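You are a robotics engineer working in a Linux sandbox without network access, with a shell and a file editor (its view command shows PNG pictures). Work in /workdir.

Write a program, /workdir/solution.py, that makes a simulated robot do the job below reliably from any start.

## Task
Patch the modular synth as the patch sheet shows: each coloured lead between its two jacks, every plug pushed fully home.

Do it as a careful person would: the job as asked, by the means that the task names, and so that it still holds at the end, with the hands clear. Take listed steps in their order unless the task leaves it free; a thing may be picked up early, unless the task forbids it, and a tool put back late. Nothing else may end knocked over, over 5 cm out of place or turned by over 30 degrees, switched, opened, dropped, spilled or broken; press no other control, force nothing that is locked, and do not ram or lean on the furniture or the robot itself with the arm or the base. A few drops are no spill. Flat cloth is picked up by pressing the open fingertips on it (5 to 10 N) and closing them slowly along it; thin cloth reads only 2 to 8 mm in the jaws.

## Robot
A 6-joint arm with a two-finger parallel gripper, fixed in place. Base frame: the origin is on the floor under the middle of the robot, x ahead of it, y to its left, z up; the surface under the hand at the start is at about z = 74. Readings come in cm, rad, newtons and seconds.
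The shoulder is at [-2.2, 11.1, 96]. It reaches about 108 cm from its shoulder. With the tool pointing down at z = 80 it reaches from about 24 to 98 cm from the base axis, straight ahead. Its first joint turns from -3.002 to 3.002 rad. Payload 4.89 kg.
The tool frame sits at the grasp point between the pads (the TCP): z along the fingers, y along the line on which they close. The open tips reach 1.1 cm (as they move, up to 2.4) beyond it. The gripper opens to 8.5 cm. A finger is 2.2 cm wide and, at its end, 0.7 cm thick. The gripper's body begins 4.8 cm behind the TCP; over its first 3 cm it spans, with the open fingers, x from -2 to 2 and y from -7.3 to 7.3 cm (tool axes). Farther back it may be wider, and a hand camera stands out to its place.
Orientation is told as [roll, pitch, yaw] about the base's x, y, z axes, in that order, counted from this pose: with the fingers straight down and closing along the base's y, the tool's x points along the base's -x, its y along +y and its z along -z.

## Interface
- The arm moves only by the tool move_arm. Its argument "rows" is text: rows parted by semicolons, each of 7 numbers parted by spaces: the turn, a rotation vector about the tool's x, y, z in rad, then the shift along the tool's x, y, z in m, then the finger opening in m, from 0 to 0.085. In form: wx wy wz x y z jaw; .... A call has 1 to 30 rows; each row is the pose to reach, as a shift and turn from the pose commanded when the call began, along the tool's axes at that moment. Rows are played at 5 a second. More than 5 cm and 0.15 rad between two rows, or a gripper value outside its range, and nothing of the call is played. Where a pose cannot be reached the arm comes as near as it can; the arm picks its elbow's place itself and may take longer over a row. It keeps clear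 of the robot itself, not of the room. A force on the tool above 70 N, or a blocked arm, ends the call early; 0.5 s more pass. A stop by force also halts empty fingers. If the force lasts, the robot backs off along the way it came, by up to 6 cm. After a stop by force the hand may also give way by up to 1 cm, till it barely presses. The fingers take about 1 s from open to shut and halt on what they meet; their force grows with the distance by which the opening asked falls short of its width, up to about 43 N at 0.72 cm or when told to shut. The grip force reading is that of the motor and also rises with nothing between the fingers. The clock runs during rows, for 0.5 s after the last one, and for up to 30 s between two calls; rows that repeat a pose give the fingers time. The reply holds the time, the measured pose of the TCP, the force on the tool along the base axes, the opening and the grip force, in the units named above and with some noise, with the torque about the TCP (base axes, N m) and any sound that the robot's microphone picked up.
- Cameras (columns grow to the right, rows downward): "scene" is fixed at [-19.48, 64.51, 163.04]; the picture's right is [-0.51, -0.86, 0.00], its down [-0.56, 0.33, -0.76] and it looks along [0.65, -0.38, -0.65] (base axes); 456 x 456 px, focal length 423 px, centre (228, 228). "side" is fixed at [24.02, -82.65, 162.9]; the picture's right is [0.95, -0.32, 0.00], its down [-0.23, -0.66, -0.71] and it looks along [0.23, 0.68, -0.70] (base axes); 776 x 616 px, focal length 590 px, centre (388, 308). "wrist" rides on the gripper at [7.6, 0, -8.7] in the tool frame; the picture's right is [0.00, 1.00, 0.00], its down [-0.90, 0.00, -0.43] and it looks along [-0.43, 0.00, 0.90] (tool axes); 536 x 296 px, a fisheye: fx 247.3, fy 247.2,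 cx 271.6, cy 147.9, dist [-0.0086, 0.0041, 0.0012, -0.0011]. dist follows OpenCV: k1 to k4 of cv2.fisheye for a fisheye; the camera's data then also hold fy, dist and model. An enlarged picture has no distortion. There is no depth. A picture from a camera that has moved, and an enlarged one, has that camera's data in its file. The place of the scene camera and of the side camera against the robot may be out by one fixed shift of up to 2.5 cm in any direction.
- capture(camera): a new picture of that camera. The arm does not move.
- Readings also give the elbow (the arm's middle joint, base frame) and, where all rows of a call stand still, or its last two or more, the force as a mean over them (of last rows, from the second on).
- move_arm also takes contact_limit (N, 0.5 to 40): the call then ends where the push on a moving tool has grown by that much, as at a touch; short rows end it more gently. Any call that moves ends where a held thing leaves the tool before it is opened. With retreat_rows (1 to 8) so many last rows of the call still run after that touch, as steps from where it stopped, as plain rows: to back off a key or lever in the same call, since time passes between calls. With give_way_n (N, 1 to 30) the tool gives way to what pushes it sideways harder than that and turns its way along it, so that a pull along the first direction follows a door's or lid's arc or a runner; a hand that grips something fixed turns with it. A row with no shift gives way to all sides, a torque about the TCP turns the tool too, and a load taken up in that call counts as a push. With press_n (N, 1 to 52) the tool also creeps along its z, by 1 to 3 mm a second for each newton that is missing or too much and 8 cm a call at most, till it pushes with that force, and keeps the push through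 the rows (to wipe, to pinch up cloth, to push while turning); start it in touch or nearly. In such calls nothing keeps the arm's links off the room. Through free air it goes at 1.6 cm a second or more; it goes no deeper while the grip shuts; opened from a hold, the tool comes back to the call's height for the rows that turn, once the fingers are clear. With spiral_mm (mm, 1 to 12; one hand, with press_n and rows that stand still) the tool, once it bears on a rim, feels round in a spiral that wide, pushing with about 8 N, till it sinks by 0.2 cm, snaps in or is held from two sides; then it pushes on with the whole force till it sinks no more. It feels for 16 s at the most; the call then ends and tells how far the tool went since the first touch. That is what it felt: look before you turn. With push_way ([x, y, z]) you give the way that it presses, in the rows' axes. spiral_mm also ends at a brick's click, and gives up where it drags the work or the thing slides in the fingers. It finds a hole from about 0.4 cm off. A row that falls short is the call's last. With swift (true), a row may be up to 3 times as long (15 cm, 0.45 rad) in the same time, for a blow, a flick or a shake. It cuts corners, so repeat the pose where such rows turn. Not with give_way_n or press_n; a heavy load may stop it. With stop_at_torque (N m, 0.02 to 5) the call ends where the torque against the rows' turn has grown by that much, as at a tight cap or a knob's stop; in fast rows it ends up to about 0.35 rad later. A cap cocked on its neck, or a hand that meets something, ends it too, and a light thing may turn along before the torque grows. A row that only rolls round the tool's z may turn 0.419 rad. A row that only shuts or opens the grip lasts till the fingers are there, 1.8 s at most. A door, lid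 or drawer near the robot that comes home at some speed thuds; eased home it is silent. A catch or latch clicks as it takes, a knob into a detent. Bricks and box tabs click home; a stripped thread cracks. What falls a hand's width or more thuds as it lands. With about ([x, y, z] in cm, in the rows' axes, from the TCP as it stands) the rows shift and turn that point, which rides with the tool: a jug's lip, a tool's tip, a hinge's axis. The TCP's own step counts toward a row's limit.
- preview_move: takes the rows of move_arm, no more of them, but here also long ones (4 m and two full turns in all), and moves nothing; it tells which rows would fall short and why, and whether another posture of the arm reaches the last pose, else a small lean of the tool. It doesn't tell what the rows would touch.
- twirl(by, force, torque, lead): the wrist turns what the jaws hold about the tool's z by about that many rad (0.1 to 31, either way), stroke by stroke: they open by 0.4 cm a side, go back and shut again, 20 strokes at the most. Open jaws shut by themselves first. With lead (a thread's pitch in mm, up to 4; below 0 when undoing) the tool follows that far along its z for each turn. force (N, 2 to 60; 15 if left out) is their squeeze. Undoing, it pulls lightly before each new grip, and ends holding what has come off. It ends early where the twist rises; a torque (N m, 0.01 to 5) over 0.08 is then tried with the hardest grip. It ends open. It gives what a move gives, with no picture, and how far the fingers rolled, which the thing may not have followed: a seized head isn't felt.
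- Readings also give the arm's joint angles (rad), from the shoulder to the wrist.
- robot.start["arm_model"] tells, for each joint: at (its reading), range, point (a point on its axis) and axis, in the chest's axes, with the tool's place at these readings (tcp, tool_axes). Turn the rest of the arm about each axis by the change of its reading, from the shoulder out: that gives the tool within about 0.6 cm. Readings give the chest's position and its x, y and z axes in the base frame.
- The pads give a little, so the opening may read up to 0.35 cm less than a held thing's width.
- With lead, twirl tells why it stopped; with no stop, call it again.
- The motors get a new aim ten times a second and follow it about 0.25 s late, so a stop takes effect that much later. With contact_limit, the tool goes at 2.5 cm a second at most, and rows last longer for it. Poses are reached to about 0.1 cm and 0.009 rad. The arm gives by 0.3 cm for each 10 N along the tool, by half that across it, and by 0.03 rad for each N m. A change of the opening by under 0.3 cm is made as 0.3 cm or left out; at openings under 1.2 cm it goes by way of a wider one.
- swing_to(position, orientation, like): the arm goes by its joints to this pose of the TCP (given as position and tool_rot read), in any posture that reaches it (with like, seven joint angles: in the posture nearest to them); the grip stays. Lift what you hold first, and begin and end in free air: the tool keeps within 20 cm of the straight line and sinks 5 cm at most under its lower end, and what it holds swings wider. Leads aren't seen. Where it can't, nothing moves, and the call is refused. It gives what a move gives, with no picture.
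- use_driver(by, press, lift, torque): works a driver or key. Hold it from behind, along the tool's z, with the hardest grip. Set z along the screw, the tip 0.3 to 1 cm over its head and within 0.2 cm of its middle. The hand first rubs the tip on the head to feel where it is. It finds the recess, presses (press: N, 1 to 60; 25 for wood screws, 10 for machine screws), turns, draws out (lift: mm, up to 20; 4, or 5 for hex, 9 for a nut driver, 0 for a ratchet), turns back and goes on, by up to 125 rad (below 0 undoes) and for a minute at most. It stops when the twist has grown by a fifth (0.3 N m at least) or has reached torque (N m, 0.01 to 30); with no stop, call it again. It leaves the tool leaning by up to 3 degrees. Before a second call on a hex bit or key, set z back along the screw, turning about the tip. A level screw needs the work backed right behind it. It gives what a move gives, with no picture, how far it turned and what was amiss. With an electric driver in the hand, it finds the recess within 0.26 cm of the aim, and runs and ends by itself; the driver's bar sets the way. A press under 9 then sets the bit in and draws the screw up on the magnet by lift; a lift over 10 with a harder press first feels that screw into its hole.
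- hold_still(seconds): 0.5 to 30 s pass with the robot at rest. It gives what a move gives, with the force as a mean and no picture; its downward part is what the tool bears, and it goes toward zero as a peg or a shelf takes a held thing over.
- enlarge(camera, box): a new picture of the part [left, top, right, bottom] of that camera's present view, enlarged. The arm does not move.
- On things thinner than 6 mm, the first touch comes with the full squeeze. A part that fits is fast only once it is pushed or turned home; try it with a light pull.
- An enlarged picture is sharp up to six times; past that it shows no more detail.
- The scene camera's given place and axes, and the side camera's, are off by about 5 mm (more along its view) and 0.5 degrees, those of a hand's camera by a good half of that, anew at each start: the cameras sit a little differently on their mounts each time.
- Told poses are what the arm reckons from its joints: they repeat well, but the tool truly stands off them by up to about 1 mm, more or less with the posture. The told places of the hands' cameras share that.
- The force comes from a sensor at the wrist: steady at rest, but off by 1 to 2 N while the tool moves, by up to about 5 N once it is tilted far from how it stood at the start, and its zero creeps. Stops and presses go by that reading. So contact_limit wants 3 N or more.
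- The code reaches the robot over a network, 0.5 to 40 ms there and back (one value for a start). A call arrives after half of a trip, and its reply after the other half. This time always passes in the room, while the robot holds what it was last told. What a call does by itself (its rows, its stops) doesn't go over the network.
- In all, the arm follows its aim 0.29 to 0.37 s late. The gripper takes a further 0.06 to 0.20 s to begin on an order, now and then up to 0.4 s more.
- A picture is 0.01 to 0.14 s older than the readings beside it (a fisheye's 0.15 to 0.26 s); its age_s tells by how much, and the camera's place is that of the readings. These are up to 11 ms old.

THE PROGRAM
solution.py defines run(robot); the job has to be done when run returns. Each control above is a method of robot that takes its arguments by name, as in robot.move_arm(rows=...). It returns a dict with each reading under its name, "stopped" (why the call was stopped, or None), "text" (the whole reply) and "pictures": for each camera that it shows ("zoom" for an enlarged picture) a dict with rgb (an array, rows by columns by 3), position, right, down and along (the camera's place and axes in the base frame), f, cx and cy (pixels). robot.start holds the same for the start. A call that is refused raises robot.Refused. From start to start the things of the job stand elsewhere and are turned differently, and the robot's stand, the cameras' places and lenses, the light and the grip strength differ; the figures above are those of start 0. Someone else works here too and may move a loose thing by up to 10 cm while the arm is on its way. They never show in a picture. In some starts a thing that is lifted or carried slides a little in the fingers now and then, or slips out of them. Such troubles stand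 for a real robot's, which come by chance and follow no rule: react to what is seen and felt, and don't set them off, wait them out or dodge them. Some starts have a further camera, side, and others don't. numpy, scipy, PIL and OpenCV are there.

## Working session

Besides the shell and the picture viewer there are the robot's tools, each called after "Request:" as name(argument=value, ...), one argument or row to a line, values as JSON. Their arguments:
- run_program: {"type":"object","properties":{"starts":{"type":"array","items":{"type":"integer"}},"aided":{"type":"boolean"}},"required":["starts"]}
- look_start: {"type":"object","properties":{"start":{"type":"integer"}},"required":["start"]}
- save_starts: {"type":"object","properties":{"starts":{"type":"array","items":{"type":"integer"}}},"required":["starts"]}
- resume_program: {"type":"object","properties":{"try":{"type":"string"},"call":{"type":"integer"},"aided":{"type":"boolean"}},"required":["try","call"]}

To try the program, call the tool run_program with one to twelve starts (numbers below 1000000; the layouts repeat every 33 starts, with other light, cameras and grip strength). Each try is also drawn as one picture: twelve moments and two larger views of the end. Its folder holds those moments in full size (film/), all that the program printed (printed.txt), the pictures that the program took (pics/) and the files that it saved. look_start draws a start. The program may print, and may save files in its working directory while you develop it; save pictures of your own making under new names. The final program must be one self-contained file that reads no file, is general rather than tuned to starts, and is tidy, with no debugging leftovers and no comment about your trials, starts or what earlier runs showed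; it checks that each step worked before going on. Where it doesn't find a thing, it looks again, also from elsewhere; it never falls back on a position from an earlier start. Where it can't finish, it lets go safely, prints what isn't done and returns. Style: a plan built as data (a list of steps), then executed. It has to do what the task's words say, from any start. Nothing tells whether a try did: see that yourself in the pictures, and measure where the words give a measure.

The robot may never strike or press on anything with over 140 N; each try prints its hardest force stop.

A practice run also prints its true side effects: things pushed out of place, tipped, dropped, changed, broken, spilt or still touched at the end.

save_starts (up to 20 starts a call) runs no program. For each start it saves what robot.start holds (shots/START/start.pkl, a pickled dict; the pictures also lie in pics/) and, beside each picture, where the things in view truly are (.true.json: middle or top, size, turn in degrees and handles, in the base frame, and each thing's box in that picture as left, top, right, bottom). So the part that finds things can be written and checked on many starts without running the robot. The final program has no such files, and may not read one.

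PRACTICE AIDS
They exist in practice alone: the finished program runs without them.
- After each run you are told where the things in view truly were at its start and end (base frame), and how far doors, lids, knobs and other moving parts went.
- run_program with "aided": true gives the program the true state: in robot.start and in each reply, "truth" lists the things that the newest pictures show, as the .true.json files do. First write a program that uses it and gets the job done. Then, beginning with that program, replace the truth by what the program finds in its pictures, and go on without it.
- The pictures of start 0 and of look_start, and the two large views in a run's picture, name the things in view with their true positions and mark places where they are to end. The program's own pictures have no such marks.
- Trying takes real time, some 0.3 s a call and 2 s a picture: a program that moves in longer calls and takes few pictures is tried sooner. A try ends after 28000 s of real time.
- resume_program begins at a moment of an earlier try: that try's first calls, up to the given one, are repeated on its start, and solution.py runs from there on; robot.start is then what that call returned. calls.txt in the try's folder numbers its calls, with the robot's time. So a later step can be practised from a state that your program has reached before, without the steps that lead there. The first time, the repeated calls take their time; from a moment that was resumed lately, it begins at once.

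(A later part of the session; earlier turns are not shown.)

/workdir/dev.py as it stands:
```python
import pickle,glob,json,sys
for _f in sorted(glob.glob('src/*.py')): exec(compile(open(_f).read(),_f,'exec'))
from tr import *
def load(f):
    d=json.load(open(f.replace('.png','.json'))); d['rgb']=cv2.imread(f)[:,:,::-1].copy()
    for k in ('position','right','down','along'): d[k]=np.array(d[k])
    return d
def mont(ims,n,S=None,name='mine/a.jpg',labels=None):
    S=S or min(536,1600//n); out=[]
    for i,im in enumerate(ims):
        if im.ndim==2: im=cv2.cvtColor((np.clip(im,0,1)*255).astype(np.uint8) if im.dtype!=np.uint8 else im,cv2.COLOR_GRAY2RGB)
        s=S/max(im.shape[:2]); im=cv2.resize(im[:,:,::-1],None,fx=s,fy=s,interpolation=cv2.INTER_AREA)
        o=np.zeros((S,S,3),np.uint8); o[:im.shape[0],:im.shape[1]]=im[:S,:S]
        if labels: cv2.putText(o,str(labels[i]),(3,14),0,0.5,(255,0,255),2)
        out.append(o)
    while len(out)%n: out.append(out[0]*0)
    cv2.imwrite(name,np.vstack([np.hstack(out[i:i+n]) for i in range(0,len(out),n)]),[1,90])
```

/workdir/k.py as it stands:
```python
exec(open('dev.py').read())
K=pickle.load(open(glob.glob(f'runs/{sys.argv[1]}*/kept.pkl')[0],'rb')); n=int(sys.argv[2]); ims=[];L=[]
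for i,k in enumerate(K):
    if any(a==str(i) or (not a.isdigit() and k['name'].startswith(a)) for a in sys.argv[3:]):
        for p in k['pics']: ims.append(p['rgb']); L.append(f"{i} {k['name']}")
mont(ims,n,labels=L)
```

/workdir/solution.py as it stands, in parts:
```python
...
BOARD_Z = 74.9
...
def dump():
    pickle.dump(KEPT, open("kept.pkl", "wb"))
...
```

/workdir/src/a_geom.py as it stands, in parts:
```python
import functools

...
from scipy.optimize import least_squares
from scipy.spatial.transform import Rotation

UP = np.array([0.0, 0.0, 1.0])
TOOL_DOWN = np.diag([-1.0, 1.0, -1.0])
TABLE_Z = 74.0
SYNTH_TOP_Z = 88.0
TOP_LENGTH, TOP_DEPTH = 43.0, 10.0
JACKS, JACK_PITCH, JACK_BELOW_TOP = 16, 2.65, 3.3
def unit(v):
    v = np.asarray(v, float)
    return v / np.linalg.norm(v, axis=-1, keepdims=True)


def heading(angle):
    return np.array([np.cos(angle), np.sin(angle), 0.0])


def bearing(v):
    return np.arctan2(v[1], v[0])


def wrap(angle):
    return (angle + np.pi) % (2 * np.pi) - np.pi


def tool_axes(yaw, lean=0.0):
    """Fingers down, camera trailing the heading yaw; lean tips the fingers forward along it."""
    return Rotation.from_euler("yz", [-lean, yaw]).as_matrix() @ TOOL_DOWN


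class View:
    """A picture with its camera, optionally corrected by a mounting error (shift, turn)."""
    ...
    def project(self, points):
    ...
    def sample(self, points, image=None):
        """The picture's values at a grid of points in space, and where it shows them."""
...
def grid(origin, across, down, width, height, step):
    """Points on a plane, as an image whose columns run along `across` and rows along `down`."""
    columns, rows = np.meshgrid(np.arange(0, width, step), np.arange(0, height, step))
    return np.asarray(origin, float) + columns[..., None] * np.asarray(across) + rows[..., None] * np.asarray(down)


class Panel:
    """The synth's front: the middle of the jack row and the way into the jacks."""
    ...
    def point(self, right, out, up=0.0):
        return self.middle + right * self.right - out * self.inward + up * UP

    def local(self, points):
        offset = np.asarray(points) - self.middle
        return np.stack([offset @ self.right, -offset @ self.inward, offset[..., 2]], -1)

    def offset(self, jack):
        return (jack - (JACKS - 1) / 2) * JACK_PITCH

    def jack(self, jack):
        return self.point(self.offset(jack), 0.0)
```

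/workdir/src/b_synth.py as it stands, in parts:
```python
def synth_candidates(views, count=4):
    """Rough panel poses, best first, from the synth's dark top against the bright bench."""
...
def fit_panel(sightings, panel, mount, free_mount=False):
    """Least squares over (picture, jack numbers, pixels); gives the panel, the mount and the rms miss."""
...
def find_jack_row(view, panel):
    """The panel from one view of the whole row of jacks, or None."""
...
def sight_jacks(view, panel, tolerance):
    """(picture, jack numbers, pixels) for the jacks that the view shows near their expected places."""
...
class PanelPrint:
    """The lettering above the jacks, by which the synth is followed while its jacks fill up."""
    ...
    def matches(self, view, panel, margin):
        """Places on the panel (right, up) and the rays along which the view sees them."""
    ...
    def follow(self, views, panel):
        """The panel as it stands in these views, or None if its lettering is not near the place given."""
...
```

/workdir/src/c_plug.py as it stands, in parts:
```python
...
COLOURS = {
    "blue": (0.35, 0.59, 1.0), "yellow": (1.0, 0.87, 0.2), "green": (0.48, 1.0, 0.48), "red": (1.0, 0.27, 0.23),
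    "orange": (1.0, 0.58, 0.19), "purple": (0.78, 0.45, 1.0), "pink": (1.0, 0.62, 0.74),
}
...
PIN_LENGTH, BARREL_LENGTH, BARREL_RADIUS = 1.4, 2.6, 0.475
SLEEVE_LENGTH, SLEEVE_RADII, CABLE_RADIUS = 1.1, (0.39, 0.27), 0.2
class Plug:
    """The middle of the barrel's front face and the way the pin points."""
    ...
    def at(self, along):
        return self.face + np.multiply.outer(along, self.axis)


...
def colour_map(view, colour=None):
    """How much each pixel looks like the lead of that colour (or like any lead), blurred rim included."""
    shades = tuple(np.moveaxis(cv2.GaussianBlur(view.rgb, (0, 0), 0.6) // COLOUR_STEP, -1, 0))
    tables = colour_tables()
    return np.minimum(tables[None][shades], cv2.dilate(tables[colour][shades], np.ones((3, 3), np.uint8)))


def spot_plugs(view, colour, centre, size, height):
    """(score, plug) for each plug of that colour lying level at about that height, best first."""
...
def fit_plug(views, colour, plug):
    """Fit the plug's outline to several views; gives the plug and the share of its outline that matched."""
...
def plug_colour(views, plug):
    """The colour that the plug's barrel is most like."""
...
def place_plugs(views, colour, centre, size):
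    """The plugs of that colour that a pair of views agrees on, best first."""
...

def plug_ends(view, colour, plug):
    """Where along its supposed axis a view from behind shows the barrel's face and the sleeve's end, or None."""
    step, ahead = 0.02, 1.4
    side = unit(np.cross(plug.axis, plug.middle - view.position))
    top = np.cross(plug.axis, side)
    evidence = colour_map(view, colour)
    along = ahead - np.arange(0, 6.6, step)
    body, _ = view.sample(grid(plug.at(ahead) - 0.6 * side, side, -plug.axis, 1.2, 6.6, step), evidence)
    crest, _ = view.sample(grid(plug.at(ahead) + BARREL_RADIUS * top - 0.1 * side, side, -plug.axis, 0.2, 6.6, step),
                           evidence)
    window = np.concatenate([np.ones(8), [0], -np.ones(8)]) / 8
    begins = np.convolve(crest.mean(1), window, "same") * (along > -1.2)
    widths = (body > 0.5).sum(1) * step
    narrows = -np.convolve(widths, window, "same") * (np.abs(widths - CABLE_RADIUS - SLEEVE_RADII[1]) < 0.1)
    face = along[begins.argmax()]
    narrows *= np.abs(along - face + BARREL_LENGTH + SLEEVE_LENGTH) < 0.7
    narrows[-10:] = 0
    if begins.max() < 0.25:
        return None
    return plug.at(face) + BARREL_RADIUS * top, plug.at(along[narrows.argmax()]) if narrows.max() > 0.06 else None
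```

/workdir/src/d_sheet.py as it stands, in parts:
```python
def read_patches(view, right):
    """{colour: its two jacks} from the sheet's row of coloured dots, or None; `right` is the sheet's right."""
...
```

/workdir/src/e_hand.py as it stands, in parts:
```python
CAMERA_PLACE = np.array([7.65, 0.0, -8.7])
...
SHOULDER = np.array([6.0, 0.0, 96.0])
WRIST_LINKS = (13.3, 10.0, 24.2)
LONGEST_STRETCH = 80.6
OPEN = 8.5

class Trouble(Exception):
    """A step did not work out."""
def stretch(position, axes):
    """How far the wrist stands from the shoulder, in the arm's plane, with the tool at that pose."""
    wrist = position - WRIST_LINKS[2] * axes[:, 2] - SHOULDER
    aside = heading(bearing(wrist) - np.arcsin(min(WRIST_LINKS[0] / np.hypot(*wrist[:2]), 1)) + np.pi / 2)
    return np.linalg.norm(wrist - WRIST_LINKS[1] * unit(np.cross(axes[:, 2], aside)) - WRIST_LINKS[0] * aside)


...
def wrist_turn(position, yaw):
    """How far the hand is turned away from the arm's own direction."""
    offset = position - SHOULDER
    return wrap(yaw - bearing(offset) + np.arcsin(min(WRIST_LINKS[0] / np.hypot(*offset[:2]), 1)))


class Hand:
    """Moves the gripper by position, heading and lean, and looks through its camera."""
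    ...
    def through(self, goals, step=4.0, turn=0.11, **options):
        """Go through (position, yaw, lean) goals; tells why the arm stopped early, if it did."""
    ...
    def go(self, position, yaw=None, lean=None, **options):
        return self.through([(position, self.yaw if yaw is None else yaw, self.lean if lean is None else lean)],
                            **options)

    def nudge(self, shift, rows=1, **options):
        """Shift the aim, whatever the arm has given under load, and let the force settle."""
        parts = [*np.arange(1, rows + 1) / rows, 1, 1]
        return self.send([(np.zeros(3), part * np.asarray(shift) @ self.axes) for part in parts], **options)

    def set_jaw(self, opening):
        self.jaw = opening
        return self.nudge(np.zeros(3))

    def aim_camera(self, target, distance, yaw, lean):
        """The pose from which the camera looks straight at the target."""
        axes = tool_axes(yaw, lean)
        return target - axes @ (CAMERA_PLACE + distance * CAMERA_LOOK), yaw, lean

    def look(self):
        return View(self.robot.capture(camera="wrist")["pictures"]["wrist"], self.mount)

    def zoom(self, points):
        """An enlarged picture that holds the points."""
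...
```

```bash
cd /workdir; cat >> src/c_plug.py <<'E'


def lead_points(views, colour, centre, half):
    """Points in space where all the views show the lead of that colour (or any lead)."""
    maps = [colour_map(view, colour) for view in views]
    found = []
    for z in np.arange(TABLE_Z + 0.1, SYNTH_TOP_Z + 2, 0.2):
        points = grid([centre[0] - half, centre[1] - half, z], [1, 0, 0], [0, 1, 0], 2 * half, 2 * half, 0.15)
        levels = [np.multiply(*view.sample(points, evidence)) for view, evidence in zip(views, maps)]
        found.append(points[np.min(levels, 0) > 0.5])
    return np.vstack(found)


def cable_pieces(points):
    """(middle, heading) of the straight and level pieces of a cable, from points on it."""
    tree, pieces = cKDTree(points), []
    for seed in points[np.unique(np.round(points / 0.7), axis=0, return_index=True)[1]]:
        near = points[tree.query_ball_point(seed, 1.5)]
        if len(near) >= 20:
            spread, directions = np.linalg.eigh(np.cov(near.T))
            way = directions[:, 2]
            aside = np.std(near @ unit(np.cross(UP, way) + 1e-9))
            if spread[2] > 0.45 and aside < 0.17 and np.std(near[:, 2]) < 0.55 and abs(way[2]) < 0.45:
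                pieces.append((near.mean(0), bearing(way)))
    return pieces
E
sed -i 's/^from scipy.spatial.transform import Rotation/from scipy.spatial import cKDTree\nfrom scipy.spatial.transform import Rotation/; s/^import functools$/import functools\nimport itertools\nfrom collections import namedtuple/' src/a_geom.py
cat > src/f_job.py <<'E'


FINGERTIP, FINGER_HALF_WIDTH = 2.39, 1.1
GRIP_BEHIND_FACE, GRIP_BELOW_TCP = 1.55, 2.0
APPROACH_JAW, RELEASE_JAW = 2.2, 1.6
HOVER_Z, LOW_HANG_Z, HIGH_HANG_Z = 98.0, 118.0, 127.0
LANE_LENGTH = 24.0
HOME_GAP = 0.05
ATTEMPTS = 7

# Corners of the nearly shut gripper and of its camera, in the tool's axes.
GRIPPER = np.array([(x, sign * y, z) for sign in (-1, 0, 1) for xs, y, zs in [
    ((-1.3, 1.3), 2.0, (2.4, 0.0)), ((-2.0, 2.0), 4.2, (-2.5,)), ((-2.0, 2.0), 7.0, (-5.0, -9.0)),
    ((-4.5, 4.5), 3.5, (-8.0, -14.0)), ((7.0, 10.5), 2.5, (-6.0, -11.0))] for x in xs for z in zs])

Grasp = namedtuple("Grasp", "position yaw lean")


def square(centre, half):
    return [centre + [a, b, 0] for a in (-half, half) for b in (-half, half)]


def at_height(position, z):
    return np.array([position[0], position[1], z])


def grasp_at(point, yaw, lean, rise, below):
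    """The pose that has the point between the pads, with the fingers' lowest corner that far below it."""
    slant = lean - rise
    depth = FINGERTIP - (below - FINGER_HALF_WIDTH * abs(np.sin(slant))) / np.cos(slant)
    return Grasp(point - depth * tool_axes(yaw, lean)[:, 2], yaw, lean)


class Patcher:
    """Finds the synth and the leads, and plugs them in."""

    def __init__(self, robot):
        self.robot, self.hand = robot, Hand(robot)
        self.panel = self.lettering = None
        self.patches = {}
        self.places = {}
        self.gaps = {}
        self.inspected = set()
        self.grip = None

    # Looking

    def rise(self, height=HOVER_Z):
        if self.hand.position[2] < height - 0.5:
            self.hand.go(at_height(self.hand.position, height))

    def look_from(self, pose, points):
        """An enlarged picture of the points from that pose, reached from above with open fingers."""
        self.rise(min(pose[0][2], HOVER_Z))
        self.hand.jaw = OPEN
        self.hand.go(*pose)
        return self.hand.zoom(points)

    def look_down(self, target, half, yaw, height, shifts):
        """Enlarged pictures of the target from above, one for each sideways shift of the camera."""
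        views = []
        for shift in sorted(shifts, key=lambda shift: -shift @ (self.hand.position - target)):
            eye = at_height(target, max(target[2] + height, 102.0)) + shift - 0.22 * height * heading(yaw)
            views.append(self.look_from((eye - tool_axes(yaw) @ CAMERA_PLACE, yaw, 0.0), square(target, half)))
        return views

    def find_synth(self):
        hand = self.hand
        views = [View(picture) for name, picture in self.robot.start["pictures"].items() if name != "wrist"]
        self.rise(HIGH_HANG_Z)
        for turn in (None, 0.0, 0.8, -0.8):
            way = bearing(synth_candidates(views)[0].middle) if turn is None else turn
            hand.go(at_height(SHOULDER + 42 * heading(way), HIGH_HANG_Z), way, 0.25)
            picture = hand.look().picture
            views.append(View(picture | {"rgb": picture["rgb"][:int(picture["cy"] + 0.14 * picture["f"])]}))
            for guess in synth_candidates(views, 1 if turn is None else 2):
                for distance, lean in ((36, 0.52), (42, 0.62)):
                    view = self.look_from(hand.aim_camera(guess.middle, distance, guess.yaw, lean),
                                          [guess.point(right, 0, up) for right in (-28, 0, 28) for up in (-6, 6)])
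                    panel = find_jack_row(view, guess)
                    keep("row", [view], self)  # dev
                    if panel and self.measure_panel(view, panel):
                        return
        raise Trouble("the synth was not found")

    def measure_panel(self, view, panel):
        """Fix the jacks' places, and the hand camera's mounting with them, from views all round."""
        hand = self.hand
        sightings = [sight_jacks(view, panel, 0.5)]
        for right, distance, turn, lean in [(-14, 22, 0, 30), (0, 22, 0, 30), (14, 22, 0, 30), (12, 20, -45, 15),
                                            (14, 17, 0, 0), (0, 17, 0, 0), (-14, 17, 0, 0), (-12, 20, 45, 15)]:
            hand.go(*hand.aim_camera(panel.point(right, 0), distance, panel.yaw + np.radians(turn), np.radians(lean)))
            view = hand.zoom([panel.point(right + aside, 0, up) for aside in (-8.5, 8.5) for up in (-1, 2)])
            sightings.append(sight_jacks(view, panel, 1.0))
            if len(sightings[-1][1]) < 2 and len(sightings) <= 4:
                return False
            panel, mount, miss = fit_panel(sightings, panel, hand.mount, True)
            hand.mount = mount
        log("panel", panel.middle, np.degrees(panel.yaw), miss * 10, [len(s[1]) for s in sightings])  # dev
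        if miss > 0.05 or sum(len(jacks) >= 2 for _, jacks, _ in sightings) < 7:
            hand.mount = np.zeros(6)
            return False
        self.panel = panel
        self.lettering = PanelPrint([View(picture, mount) for picture, _, _ in sightings[1:4]], panel)
        keep("ref", [View(s[0]) for s in sightings[1:4]], self)  # dev
        return True

    def follow_panel(self, views):
        """Bring the panel's pose up to date; tells whether the views showed it."""
        panel = self.lettering.follow(views, self.panel)
        log("panel moved", panel and self.panel.local(panel.middle)[:2], panel and np.degrees(panel.yaw - self.panel.yaw))  # dev
        self.panel = panel or self.panel
        return panel is not None

    def find_panel_again(self):
        last = self.panel
        for distance, right in ((34, 0), (40, -8), (40, 8)):
            view = self.look_from(self.hand.aim_camera(last.point(right, 0), distance, last.yaw, 0.5),
                                  [last.point(right + aside, 0, up) for aside in (-28, 0, 28) for up in (-6, 6)])
            keep("again", [view], self)  # dev
            panel = self.lettering.search(view, last)
            if panel:
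                self.panel = panel
                return
        raise Trouble("the synth is not where it was")

    def read_sheet(self):
        panel = self.panel
        for right, up, out in ((0, 28, 0), (-10, 26, 0), (10, 26, 0), (0, 24, 10), (-20, 30, 5), (20, 30, 5)):
            for aside in (0, -12, 12):
                view = self.look_from((panel.point(right, out, up), panel.yaw, np.radians(42)),
                                      [panel.point(aside + across, -35, z) for across in (-25, 25) for z in (-5, 20)])
                self.patches = read_patches(view, panel.right) or {}
                if len(self.patches) == len(COLOURS):
                    log(self.patches)  # dev
                    return
                keep("sheet", [view], self)  # dev
        raise Trouble("the patch sheet could not be read")

    def bench_view(self, right, out, turn):
        centre = at_height(self.panel.point(right, out), BOARD_Z)
        yaw = self.panel.yaw + turn
        view = self.look_from(self.hand.aim_camera(centre + 4 * heading(yaw), 46, yaw, -0.15), square(centre, 24))
        keep("wide", [view], self)  # dev
        return view, centre

    def loose_guesses(self, view, centre, colour):
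        """Rough poses of what may be loose plugs of that colour on the bench, best first."""
        guesses = []
        for score, plug in spot_plugs(view, colour, centre, 64, BOARD_Z):
            right, out, _ = self.panel.local(plug.middle)
            plugged = any(np.linalg.norm(np.subtract(*view.project([plug.middle, self.panel.jack(jack, 1.3)]))) < 25
                          for jack in self.patches[colour] if self.gaps.get(jack) is not None)
            if abs(right) < 80 and -24 < out < 23 and not plugged:
                guesses.append((score, plug))
        return guesses

    def survey(self):
        """Note roughly where each lead's plugs lie."""
        best = {}
        for right in (-46, 0, 46):
            view, centre = self.bench_view(right, 0, 0.0)
            for colour in self.patches:
                for score, plug in self.loose_guesses(view, centre, colour)[:1]:
                    if score > best.get(colour, 0.45):
                        best[colour], self.places[colour] = score, self.panel.local(plug.middle)[:2]
        log("survey", *[(c, best[c], self.places[c]) for c in best])  # dev

    def close_look(self, colour, guess):
        """The loose plugs of that colour near the guess, and the points of all leads there."""
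        turn = np.clip(wrist_turn(guess.middle, guess.yaw), -2.6, 2.6)
        yaw = turn - wrist_turn(guess.middle, 0.0)
        across = unit(np.cross(UP, guess.axis))
        views = self.look_down(guess.middle, 7, yaw, 29, [6 * across, -6 * across])
        keep("near" + colour, views, self)  # dev
        plugs = [plug for plug in place_plugs(views, colour, guess.middle, 16) if not self.in_jack(plug)]
        log(colour, *[(self.panel.local(p.middle), np.degrees([wrap(p.yaw - self.panel.yaw), p.rise])) for p in plugs])  # dev
        return plugs, lead_points(views, None, guess.middle, 8)

    def in_jack(self, plug):
        right, out, up = self.panel.local(plug.face)
        return abs(right) < TOP_LENGTH / 2 and -1 < out < PIN_LENGTH and abs(up) < 0.8

    def find_plugs(self, colour, everywhere):
        """Look for a lead's loose plugs where it was last seen, then from other sides, then all over the bench."""
        spots = [(*self.places[colour], turn) for turn in (0.0, 1.2, -1.2)] if colour in self.places else []
        if everywhere or not spots:
            spots[2:2] = [(right, 0, 0.0) for right in (-46, 0, 46)]
            spots += [(right, 0, turn) for turn in (1.2, -1.2) for right in (46, 0, -46)]
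        for right, out, turn in spots:
            view, centre = self.bench_view(np.clip(right, -52, 52), np.clip(out, -6, 6), turn)
            tried = []
            for _, guess in self.loose_guesses(view, centre, colour):
                if len(tried) < 2 and all(np.linalg.norm(guess.middle - other) > 5 for other in tried):
                    tried.append(guess.middle)
                    plugs, leads = self.close_look(colour, guess)
                    if plugs:
                        self.places[colour] = self.panel.local(plugs[0].middle)[:2]
                        return plugs, leads
        return [], None

    def inspect(self, jack):
        """Measure how far from home the plugs in and around that jack are; None stands for an empty jack."""
        if jack in self.inspected:
            return self.gaps[jack]
        for again in (False, True):
            middle = np.clip(jack, 1, JACKS - 2)
            views = self.look_down(self.panel.jack(middle, 1.0), 7, self.panel.yaw, 20,
                                   [4 * self.panel.right, -4 * self.panel.right])
            keep("check", views, self)  # dev
            if self.follow_panel(views):
                break
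            if again:
                raise Trouble("the panel's lettering does not show")
            self.find_panel_again()
        for colour, ends in self.patches.items():
            for end in ends:
                if abs(end - middle) <= 1:
                    self.gaps[end] = jack_gap(views, colour, self.panel.jack(end), self.panel.inward)
                    self.inspected.add(end)
        log("GAP", jack, *[(j, self.gaps[j]) for j in sorted(self.inspected) if abs(j - middle) <= 1 and self.gaps[j] is not None])  # dev
        return self.gaps[jack]

    # Taking hold

    def possible(self, grasp):
        """Whether the arm reaches the grasp with the gripper clear of the synth and of the plugs in it."""
        axes = tool_axes(grasp.yaw, grasp.lean)
        corners = grasp.position + GRIPPER @ axes.T
        right, out, _ = self.panel.local(corners).T
        front = np.where(corners[:, 2] < self.panel.middle[2] + 2, 4.5, 0.7)
        hits = (np.abs(right) < 23) & (out > -TOP_DEPTH - 1.5) & (out < front) & (corners[:, 2] < SYNTH_TOP_Z - 0.1)
        return (not hits.any() and abs(wrist_turn(grasp.position, grasp.yaw)) < WRIST_RANGE
                and stretch(grasp.position + 0.5 * UP, axes) < LONGEST_STRETCH)

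    def crowding(self, grasp, leads, radius):
        """How many points of leads lie where the fingers come down."""
        x, y, z = ((leads - grasp.position) @ tool_axes(grasp.yaw, grasp.lean)).T
        return np.sum((np.abs(x) < FINGER_HALF_WIDTH) & (np.abs(y) > radius + 0.3) & (np.abs(y) < APPROACH_JAW / 2 + 0.8)
                      & (z < FINGERTIP) & (z > -4))

    def choose_plug(self, plugs, leads, crowd):
        """The plug that is easiest to take and the grasp for it, or None."""
        options = []
        for plug in plugs:
            for slant in np.radians([0, 5, 10, 15, 20, -5, -10, -15]):
                grasp = grasp_at(plug.at(-GRIP_BEHIND_FACE), plug.yaw, plug.rise + slant, plug.rise, 0.39)
                if abs(grasp.lean) < 0.6 and self.possible(grasp):
                    crowding = self.crowding(grasp, leads, BARREL_RADIUS)
                    log("option", np.degrees(slant), crowding)  # dev
                    if crowding <= crowd:
                        cost = abs(slant) + crowding / 100 + np.linalg.norm(grasp.position - SHOULDER) / 1000
                        options.append((cost, plug, grasp))
                    break
        return min(options, key=lambda option: option[0])[1:] if options else None

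    def come_over(self, grasp, height):
        """Bring the narrowed fingers straight down to that height over the grasp."""
        self.rise()
        self.hand.jaw = APPROACH_JAW
        self.inspected.clear()
        position, yaw, lean = grasp
        if self.hand.through([(at_height(position, max(HOVER_Z, position[2] + height)), yaw, lean),
                              (position + height * UP, yaw, lean)], step=3.0):
            raise Trouble("the hand met something on its way down")

    def pinch(self, grasp, spare, lift):
        """Feel down to the grasp, or to the bench where that comes first, and shut the fingers."""
        hand = self.hand
        position, yaw, lean = grasp
        if hand.go(position + 0.9 * UP, yaw, lean, step=1.0, contact_limit=6):
            raise Trouble("something is under the fingers")
        touched = hand.go(position - spare * UP, yaw, lean, step=0.15, contact_limit=4)
        log("pinch", bool(touched), hand.position - position)  # dev
        hand.go(at_height(position, hand.position[2] + lift if touched else position[2] - spare / 2), yaw, lean)
        hand.set_jaw(0.0)

    def take(self, colour, plug, grasp):
        hand = self.hand
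        self.come_over(grasp, 6.0)
        view = hand.zoom(square(plug.middle, 3))
        keep("last" + colour, [view], self)  # dev
        seen, match = fit_plug([view], colour, plug)
        shift = np.cross(seen.middle - plug.middle, unit(plug.middle - view.position))
        log("last look", match, np.linalg.norm(shift))  # dev
        if match < 0.4 or np.linalg.norm(shift) > 0.3:
            raise Trouble(f"the {colour} plug is no longer where it was seen")
        self.pinch(grasp, 0.3, 0.13)
        self.note_grip(plug)

    def note_grip(self, plug):
        hand = self.hand
        self.grip = Plug((plug.face - hand.position) @ hand.axes * [1, 0, 1], plug.axis @ hand.axes * [1, 0, 1])
        log("width", hand.width, self.grip.face, self.grip.axis)  # dev
        if not self.holds_plug():
            raise Trouble("the fingers did not close on a plug")

    def holds_plug(self):
        return abs(self.hand.width - 2 * BARREL_RADIUS) < 0.15

    def carry(self, goals, **options):
        stopped = self.hand.through(goals, **options)
        if stopped or not self.holds_plug():
            raise Trouble(stopped or "the plug has slipped")

    def haul(self, colour, side):
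        """Draw a lead by its cable onto the free end of the board, where its plugs can be taken."""
        hand, panel = self.hand, self.panel
        right, out = self.places[colour]
        centre = at_height(panel.point(right, out), BOARD_Z + 1)
        centre += 7 * unit(at_height(SHOULDER, centre[2]) - centre)
        yaw = bearing(centre - SHOULDER)
        views = self.look_down(centre, 19, yaw, 40, [8 * heading(yaw + turn) for turn in (1.0, -1.0, np.pi)])
        keep("cable" + colour, views, self)  # dev
        leads = lead_points(views, None, centre, 22)
        options = []
        for middle, way in cable_pieces(lead_points(views, colour, centre, 22)):
            for yaw, lean in itertools.product((way, way + np.pi), np.radians([0, 10, 20, 30, 40])):
                grasp = grasp_at(middle, yaw, lean, 0.0, CABLE_RADIUS)
                if panel.local(middle)[1] < 19 and self.possible(grasp):
                    from_plug = np.linalg.norm(panel.local(middle)[:2] - (right, out))
                    cost = 3 * lean + self.crowding(grasp, leads, CABLE_RADIUS) / 10 - min(from_plug, 14) / 14
                    options.append((cost + abs(wrist_turn(middle, yaw)) / 10, grasp))
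        if not options:
            raise Trouble(f"the {colour} lead cannot be reached")
        cost, grasp = min(options, key=lambda option: option[0])
        log("haul", cost, panel.local(grasp.position), np.degrees([wrap(grasp.yaw - panel.yaw), grasp.lean]), len(options))  # dev
        self.come_over(grasp, 5.0)
        self.pinch(grasp, 0.7, 0.05)
        log("cable width", hand.width)  # dev
        if not 0.1 < hand.width < 1.1:
            raise Trouble("the fingers did not close on the cable")
        start = panel.local(hand.position)
        if abs(start[0]) > 32:
            side = np.sign(start[0])
            path = [(hand.position + 4 * UP, grasp.yaw, grasp.lean)]
        else:
            path = [(at_height(hand.position, HIGH_HANG_Z), grasp.yaw, 0.0),
                    (at_height(panel.point(side * 40, -8), HIGH_HANG_Z), grasp.yaw, 0.0),
                    (at_height(panel.point(side * 40, -8), 105), grasp.yaw, 0.0)]
        rest = at_height(panel.point(side * 31, 10), BOARD_Z + FINGERTIP + 1)
        stopped = hand.through(path + [(rest + 4 * UP, grasp.yaw, 0.0), (rest, grasp.yaw, 0.0)], step=2.0)
        self.places[colour] = (side * 38, 0)
        if stopped:
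            raise Trouble(stopped)
        hand.set_jaw(APPROACH_JAW)

    def let_go(self, side):
        """Lay down beside the synth whatever the fingers hold, and lift the hand clear."""
        hand, panel = self.hand, self.panel
        if hand.jaw == 0 and hand.width > 0.1:
            right, out, up = panel.local(hand.position)
            if abs(right) < 23 and out < 6 and abs(up) < 6:
                hand.nudge(-2.5 * panel.inward, rows=8)
            if hand.position[2] > BOARD_Z + 4:
                rest = at_height(panel.point(side * 30, 3), BOARD_Z + FINGERTIP + 1)
                self.rise(SYNTH_TOP_Z + 5)
                hand.go(at_height(rest, hand.position[2]), panel.yaw, 0.0, step=2.5)
                hand.go(rest + 3 * UP, step=2.5)
                hand.go(rest, step=0.5, contact_limit=5)
        if hand.jaw < RELEASE_JAW:
            hand.set_jaw(RELEASE_JAW)
        self.rise()

    # Carrying and plugging

    def jack_pose(self, jack, out, up=0.0):
        """The hand's pose that has the held plug level, with its face that far out from the jack."""
        lean = np.arcsin(self.grip.axis[2])
        return self.panel.jack(jack, out) + up * UP - tool_axes(self.panel.yaw, lean) @ self.grip.face, self.panel.yaw, lean

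    def lay_out(self, colour, jack, attempt):
        """Lift the whole lead clear, then trail its free plug along the bench beside the synth on the way to the jack."""
        hand, panel = self.hand, self.panel
        side = np.sign(panel.offset(jack))
        right, out, _ = panel.local(hand.position)
        height = LOW_HANG_Z if side * right > 30 else HIGH_HANG_Z
        yaw = panel.yaw + side * np.pi / 4
        far, lane = panel.offset(jack) + side * LANE_LENGTH, (2.0, -1.0, 4.0)[attempt % 3]

        def over(right, out, z):
            return at_height(panel.point(right, out), z)

        self.carry([(hand.position + 6 * UP, hand.yaw, hand.lean),
                    (over(np.clip(right, -42, 42), np.clip(out, 0, 6), height), hand.yaw, 0.0),
                    (over(far, lane, height), yaw, 0.0)], step=3.0)
        self.places[colour] = (far, 6)
        self.carry([(over(far, lane, 114), yaw, 0.0), (over(far - side * 14, lane + 2, 104), yaw, 0.0),
                    self.jack_pose(jack, 3.0, 7.0)], step=2.0)

    def bring(self, jack):
        """Carry a lead's second plug low over the row to its jack."""
        hand = self.hand
        pose = self.jack_pose(jack, 3.0, 7.0)
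        clear = at_height(hand.position + 3 * unit(pose[0] - hand.position), max(pose[0][2], hand.position[2] + 3))
        self.carry([(hand.position + 3 * UP, hand.yaw, hand.lean), (clear, hand.yaw, hand.lean), pose], step=2.5)

    def check_grip(self, colour):
        """See how the plug has shifted in the fingers."""
        hand, before = self.hand, self.grip
        view = hand.zoom([hand.position + hand.axes @ (before.at(along) + [0, aside, 0])
                          for along in (-5.2, 1.8) for aside in (-2, 2)])
        keep("held" + colour, [view], self)  # dev
        ends = plug_ends(view, colour, Plug(hand.position + hand.axes @ before.face, hand.axes @ before.axis))
        if ends is None:
            raise Trouble(f"the {colour} plug does not show between the fingers")
        eye = (view.position - hand.position) @ hand.axes
        rays = [unit((end - view.position) @ hand.axes) for end in ends if end is not None]

        def moved(x):
            axis = Rotation.from_rotvec([0, x[2], 0]).apply(before.axis)
            return Plug(before.at(-GRIP_BEHIND_FACE) + [x[0], 0, x[1]] + GRIP_BEHIND_FACE * axis, axis)

        def misses(x):
            plug = moved(x)
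            marks = plug.face - BARREL_RADIUS * np.cross(plug.axis, [0, -1, 0]), plug.at(-BARREL_LENGTH - SLEEVE_LENGTH - 0.04)
            return [np.cross(mark - eye, ray)[1] / 0.03 for mark, ray in zip(marks, rays)] + list(x / [0.15, 0.08, 0.04])

        change = least_squares(misses, np.zeros(3)).x
        log("slip", change[:2], np.degrees(change[2]), len(rays))  # dev
        self.grip = moved(change)
        if np.linalg.norm(change[:2]) > 0.8 or self.grip.face[0] > -FINGER_HALF_WIDTH + 0.4:
            raise Trouble(f"the {colour} plug has slid too far in the fingers")

    def push(self, jack, zero, step):
        """One step into the jack, yielding to side loads; gives the gap left and the force against it."""
        hand, panel = self.hand, self.panel
        aside, _, lift = panel.local(panel.middle + hand.force - zero)
        stopped = hand.nudge(0.008 * aside * panel.right + 0.014 * lift * UP + step * panel.inward)
        if stopped or not self.holds_plug():
            raise Trouble(stopped or "the plug has slipped")
        gap = panel.local(hand.position + hand.axes @ self.grip.face)[1]
        trace(gap, panel.local(panel.middle + hand.force - zero))  # dev
        return gap, (zero - hand.force) @ panel.inward

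    def insert(self, colour, jack):
        """From above the jack: find the hole with the pin, then press the plug home."""
        hand = self.hand
        right = self.panel.offset(jack)
        view = hand.zoom([self.panel.point(np.clip(right + aside, -22, 22), 0, up) for aside in (-14, 14) for up in (0, 3)])
        keep("pre", [view], self)  # dev
        if not self.follow_panel([view]):
            self.carry([self.jack_pose(jack, 6.0, 11.0)])
            if not self.follow_panel([hand.zoom([self.panel.point(right + aside, 0, 2) for aside in (-16, 16)])]):
                raise Trouble("the panel is not where it was")
            self.carry([self.jack_pose(jack, 3.0, 7.0)])
        self.check_grip(colour)
        self.carry([self.jack_pose(jack, 2.6, 3.0), self.jack_pose(jack, 2.3)], step=1.0, contact_limit=7)
        for up in (0.0, -0.22, 0.22, -0.45, 0.45):
            self.carry([self.jack_pose(jack, 2.0, up)], step=0.5)
            zero = hand.force
            gap, force = self.push(jack, zero, 0.5)
            while gap > 0.65 and force < 7:
                gap, force = self.push(jack, zero, 0.25)
            log("enter", up, traced())  # dev
            if gap < 0.95:
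                hand.nudge(-0.02 * force * self.panel.inward)
                self.gaps[jack] = gap + 0.015 * force
                self.press(jack)
                return
            hand.nudge(-0.8 * self.panel.inward, rows=2)
        raise Trouble(f"the pin did not find jack {jack + 1}")

    def grip_in_jack(self, jack):
        """Take a fresh, square hold of the plug that sticks in the jack."""
        hand = self.hand
        plug = Plug(self.panel.jack(jack, max(self.gaps[jack], 0.0)), self.panel.inward)
        grasp = Grasp(plug.at(-GRIP_BEHIND_FACE - 0.1) + (GRIP_BELOW_TCP - 0.1) * UP, self.panel.yaw, 0.0)
        if hand.jaw > 0:
            self.come_over(grasp, 4.0)
        hand.set_jaw(RELEASE_JAW)
        if hand.go(*grasp, step=1.0, turn=0.06, contact_limit=7):
            raise Trouble("something is under the fingers")
        zero = hand.force
        hand.set_jaw(0.0)
        self.note_grip(plug)
        return zero

    def press(self, jack):
        """Push the plug through the jack's spring until it comes up against the panel."""
        hand, panel = self.hand, self.panel
        zero = self.grip_in_jack(jack)
        gap, force, spring = self.gaps[jack], 0.0, 6.0
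        for _ in range(25):
            gap, force = self.push(jack, zero, 0.15 if gap > 0.1 or force < spring - 2 else 0.09)
            if gap > 0.08:
                spring = max(spring, force)
            if force > min(spring + 3.5, 25) or gap < -0.4:
                break
        log("press", jack, traced())  # dev
        hand.nudge(-0.02 * force * panel.inward)
        hand.set_jaw(RELEASE_JAW)
        hand.go(hand.position + 5 * UP - 0.3 * panel.inward, step=2.0)

    def unplug(self, jack):
        self.grip_in_jack(jack)
        self.gaps[jack] = None
        self.hand.nudge(-2.6 * self.panel.inward, rows=14)
        if not self.holds_plug():
            raise Trouble("the plug has slipped")

    def fetch(self, colour, jack, mate, attempt):
        """Get a plug of the lead into the jack, or the lead into a better place for that."""
        half_done = self.gaps.get(mate) is not None
        plugs, leads = self.find_plugs(colour, everywhere=not half_done)
        choice = self.choose_plug(plugs, leads, crowd=15 * 2 ** attempt)
        if choice:
            self.take(colour, *choice)
            if half_done:
                self.bring(jack)
            else:
                self.lay_out(colour, jack, attempt)
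            self.insert(colour, jack)
        elif half_done:
            if self.inspect(mate) is not None:
                self.unplug(mate)
                self.lay_out(colour, mate, attempt + 1)
                self.insert(colour, mate)
        elif colour in self.places:
            self.haul(colour, np.sign(self.panel.offset(jack)))
        else:
            raise Trouble(f"the {colour} lead was not found")

    def connect(self, colour, jack, mate):
        """See to it that the jack holds a plug of that colour, fully home."""
        gap = self.inspect(jack) if jack in self.gaps else None
        for attempt in range(ATTEMPTS):
            if gap is not None and gap <= HOME_GAP:
                return
            try:
                if gap is None:
                    self.fetch(colour, jack, mate, attempt)
                else:
                    self.press(jack)
            except Trouble as trouble:
                print(f"{colour} lead, jack {jack + 1}: {trouble}")
                log("TROUBLE", colour, jack, trouble); snap("trouble", self)  # dev
                self.let_go(np.sign(self.panel.offset(mate if self.gaps.get(mate) is not None else jack)))
                if self.gaps.get(mate) is not None:
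                    self.inspect(mate)
            gap = self.inspect(jack)
        if gap is None or gap > HOME_GAP:
            raise Trouble("no plug is home in it")

    def withdraw(self):
        self.rise(LOW_HANG_Z)
        self.hand.set_jaw(OPEN)


Step = namedtuple("Step", "name action arguments")


def lead_order(patcher):
    """(colour, outer jack, inner jack) for each lead, so that those which lie in the others' way come first."""
    def ends(colour):
        return sorted(patcher.patches[colour], key=lambda jack: -abs(patcher.panel.offset(jack)))

    def rank(colour):
        side = np.sign(patcher.panel.offset(ends(colour)[0]))
        others = [patcher.places[other] for other in waiting if other != colour and other in patcher.places]
        right, out = patcher.places.get(colour, (50, 0))
        in_front = abs(right) < 46 and out > 5
        return sum(20 < side * a < 46 and b > 5 for a, b in others), not in_front, -abs(right) if in_front else abs(right)

    waiting, order = list(patcher.patches), []
    while waiting:
        colour = min(waiting, key=rank)
        waiting.remove(colour)
        order.append((colour, *ends(colour)))
    return order


def patching_plan(patcher):
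    return [Step(f"{colour} plug home in jack {jack + 1} from the left", patcher.connect, (colour, jack, mate))
            for colour, outer, inner in lead_order(patcher) for jack, mate in ((outer, inner), (inner, outer))]


def execute(plan, patcher, stop_at_failure=False):
    """Carry out the steps; gives those that did not work out."""
    failed = []
    for index, step in enumerate(plan):
        try:
            step.action(*step.arguments)
        except (Trouble, patcher.robot.Refused) as trouble:
            print(f"{step.name}: {trouble}")
            log("FAILED", step.name, trouble)  # dev
            if stop_at_failure:
                return plan[index:]
            failed.append(step)
    return failed


def run(robot):
    patcher = Patcher(robot)
    preparation = [Step("find the synth", patcher.find_synth, ()), Step("read the patch sheet", patcher.read_sheet, ()),
                   Step("look over the leads", patcher.survey, ())]
    undone = execute(preparation, patcher, stop_at_failure=True)
    if not undone:
        plan = patching_plan(patcher)
        execute(plan, patcher)
        for _ in range(3):
            patcher.inspected.clear()
            undone = execute(sorted(plan, key=lambda step: step.arguments[1]), patcher)
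            if all(step.arguments[1] in patcher.inspected for step in plan):
                break
        final(patcher)  # dev
    patcher.withdraw()
    print("Not done: " + "; ".join(step.name for step in undone) if undone else "All plugs are home.")
E
python3 - <<'E'
import re
s=open('/workdir/src/a_geom.py').read()
s=s.replace("TABLE_Z = 74.0\n","TABLE_Z, BOARD_Z = 74.0, 74.9\n")
s=s.replace('''    def jack(self, jack):
        return self.point(self.offset(jack), 0.0)''','''    def jack(self, jack, out=0.0):
        return self.point(self.offset(jack), out)''')
open('/workdir/src/a_geom.py','w').write(s)
s=open('/workdir/src/e_hand.py').read()
s=s.replace("LONGEST_STRETCH = 80.6\n","LONGEST_STRETCH, WRIST_RANGE = 80.6, 2.93\n")
open('/workdir/src/e_hand.py','w').write(s)
s=open('/workdir/src/b_synth.py').read()
s+='''
    def search(self, view, panel):
        """The panel, if the view shows its lettering anywhere within a hand's width of the place given."""
        moves = itertools.product(np.arange(-12, 13, 3), np.arange(-12, 13, 2), np.radians(np.arange(-24, 25, 6)))
        trials = [Panel(panel.point(right, out), panel.yaw + turn) for right, out, turn in moves]
        trials.sort(key=lambda trial: -len(self.matches(view, trial, 2.0)[0]))
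        return next(filter(None, (self.follow([view], trial) for trial in trials[:10])), None)
'''
open('/workdir/src/b_synth.py','w').write(s)
s=open('/workdir/src/c_plug.py').read()
s=s.replace('''def plug_ends(''','''def jack_gap(views, colour, jack, inward):
    """How far the plug of that colour in the jack stands out from the panel; None if there is none."""
    fits = [fit_plug(views, colour, Plug(jack - out * inward, inward)) for out in (0.1, 0.6, 1.1)]
    plug, match = max(fits, key=lambda fit: fit[1])
    gap = (jack - plug.face) @ inward
    inside = np.linalg.norm(plug.face + gap * inward - jack) < 0.5 and gap < PIN_LENGTH
    return gap if match > 0.72 and inside and plug_colour(views, plug) == colour else None


def plug_ends(''')
open('/workdir/src/c_plug.py','w').write(s)
E
cat > devlog.py <<'E'


import pickle
KEPT = []; TRACE = []
def _fmt(x):
    if isinstance(x, (np.ndarray, list, tuple)): return "[" + " ".join(_fmt(v) for v in x) + "]"
    return f"{x:.2f}" if isinstance(x, (float, np.floating)) else str(x)
def log(*a):
    open("log.txt", "a").write(" ".join(_fmt(x) for x in a) + "\n")
def trace(gap, f): TRACE.append(f"{gap:.2f}:{f[0]:.0f},{f[1]:.1f},{f[2]:.0f}")
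def traced():
    t = " ".join(TRACE); TRACE.clear(); return t
def keep(name, views, job):
    p = job.panel
    pics = [dict(v.picture, rgb=cv2.imencode(".png", v.rgb)[1]) for v in views]
    KEPT.append(dict(name=name, pics=pics, panel=p and (p.middle, p.yaw), mount=job.hand.mount, pose=(job.hand.position, job.hand.axes),
                     grip=job.grip and (job.grip.face, job.grip.axis)))
    log("#", len(KEPT) - 1, name, job.hand.reply["clock"])
def snap(name, job, R=50):
    P = job.panel.point(0, 5, 0); v = View(job.robot.start["pictures"]["scene"]); uv = v.project(P)
    r = R * v.focal[0] / np.linalg.norm(P - v.position); h, w = v.rgb.shape[:2]
    box = [int(max(uv[0] - r, 0)), int(max(uv[1] - r, 0)), int(min(uv[0] + r, w)), int(min(uv[1] + r, h))]
    keep(name, [View(job.robot.enlarge(camera="scene", box=box)["pictures"]["zoom"])], job)
def final(job):
    log("FINAL", *[(j, job.gaps[j]) for j in sorted(job.gaps)])
    keep("end", [job.look_from(job.hand.aim_camera(job.panel.point(0, 5), 36, job.panel.yaw, -0.1), square(job.panel.point(0, 5), 22))], job)
_run = run
def run(robot):
    try: _run(robot)
    finally: pickle.dump(KEPT, open("kept.pkl", "wb"))
E
cat >> dev.py <<'E'
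def kept(pat):
    K=pickle.load(open(sorted(glob.glob(f'runs/{pat}*/kept.pkl'))[0],'rb'))
    for k in K:
        for p in k['pics']:
            if p['rgb'].ndim<3: p['rgb']=cv2.imdecode(p['rgb'],1)
        k['V']=[View(p,k['mount']) for p in k['pics']]; k['P']=k['panel'] and Panel(*k['panel'])
    return K
E
sed -i "s/^K=pickle.load(open(glob.glob(f'runs\/{sys.argv\[1\]}\*\/kept.pkl')\[0\],'rb'))/K=kept(sys.argv[1])/" k.py
echo 'cat src/*.py devlog.py > solution.py' > mk.sh; sh mk.sh; python3 -m pyflakes solution.py 2>&1 | head; python3 -c "import solution"; df -h /workdir | tail -1; nproc
```

```text
python3.13: No module named pyflakes
/dev/vda        252G  2.1G   80G   3% /
2
```

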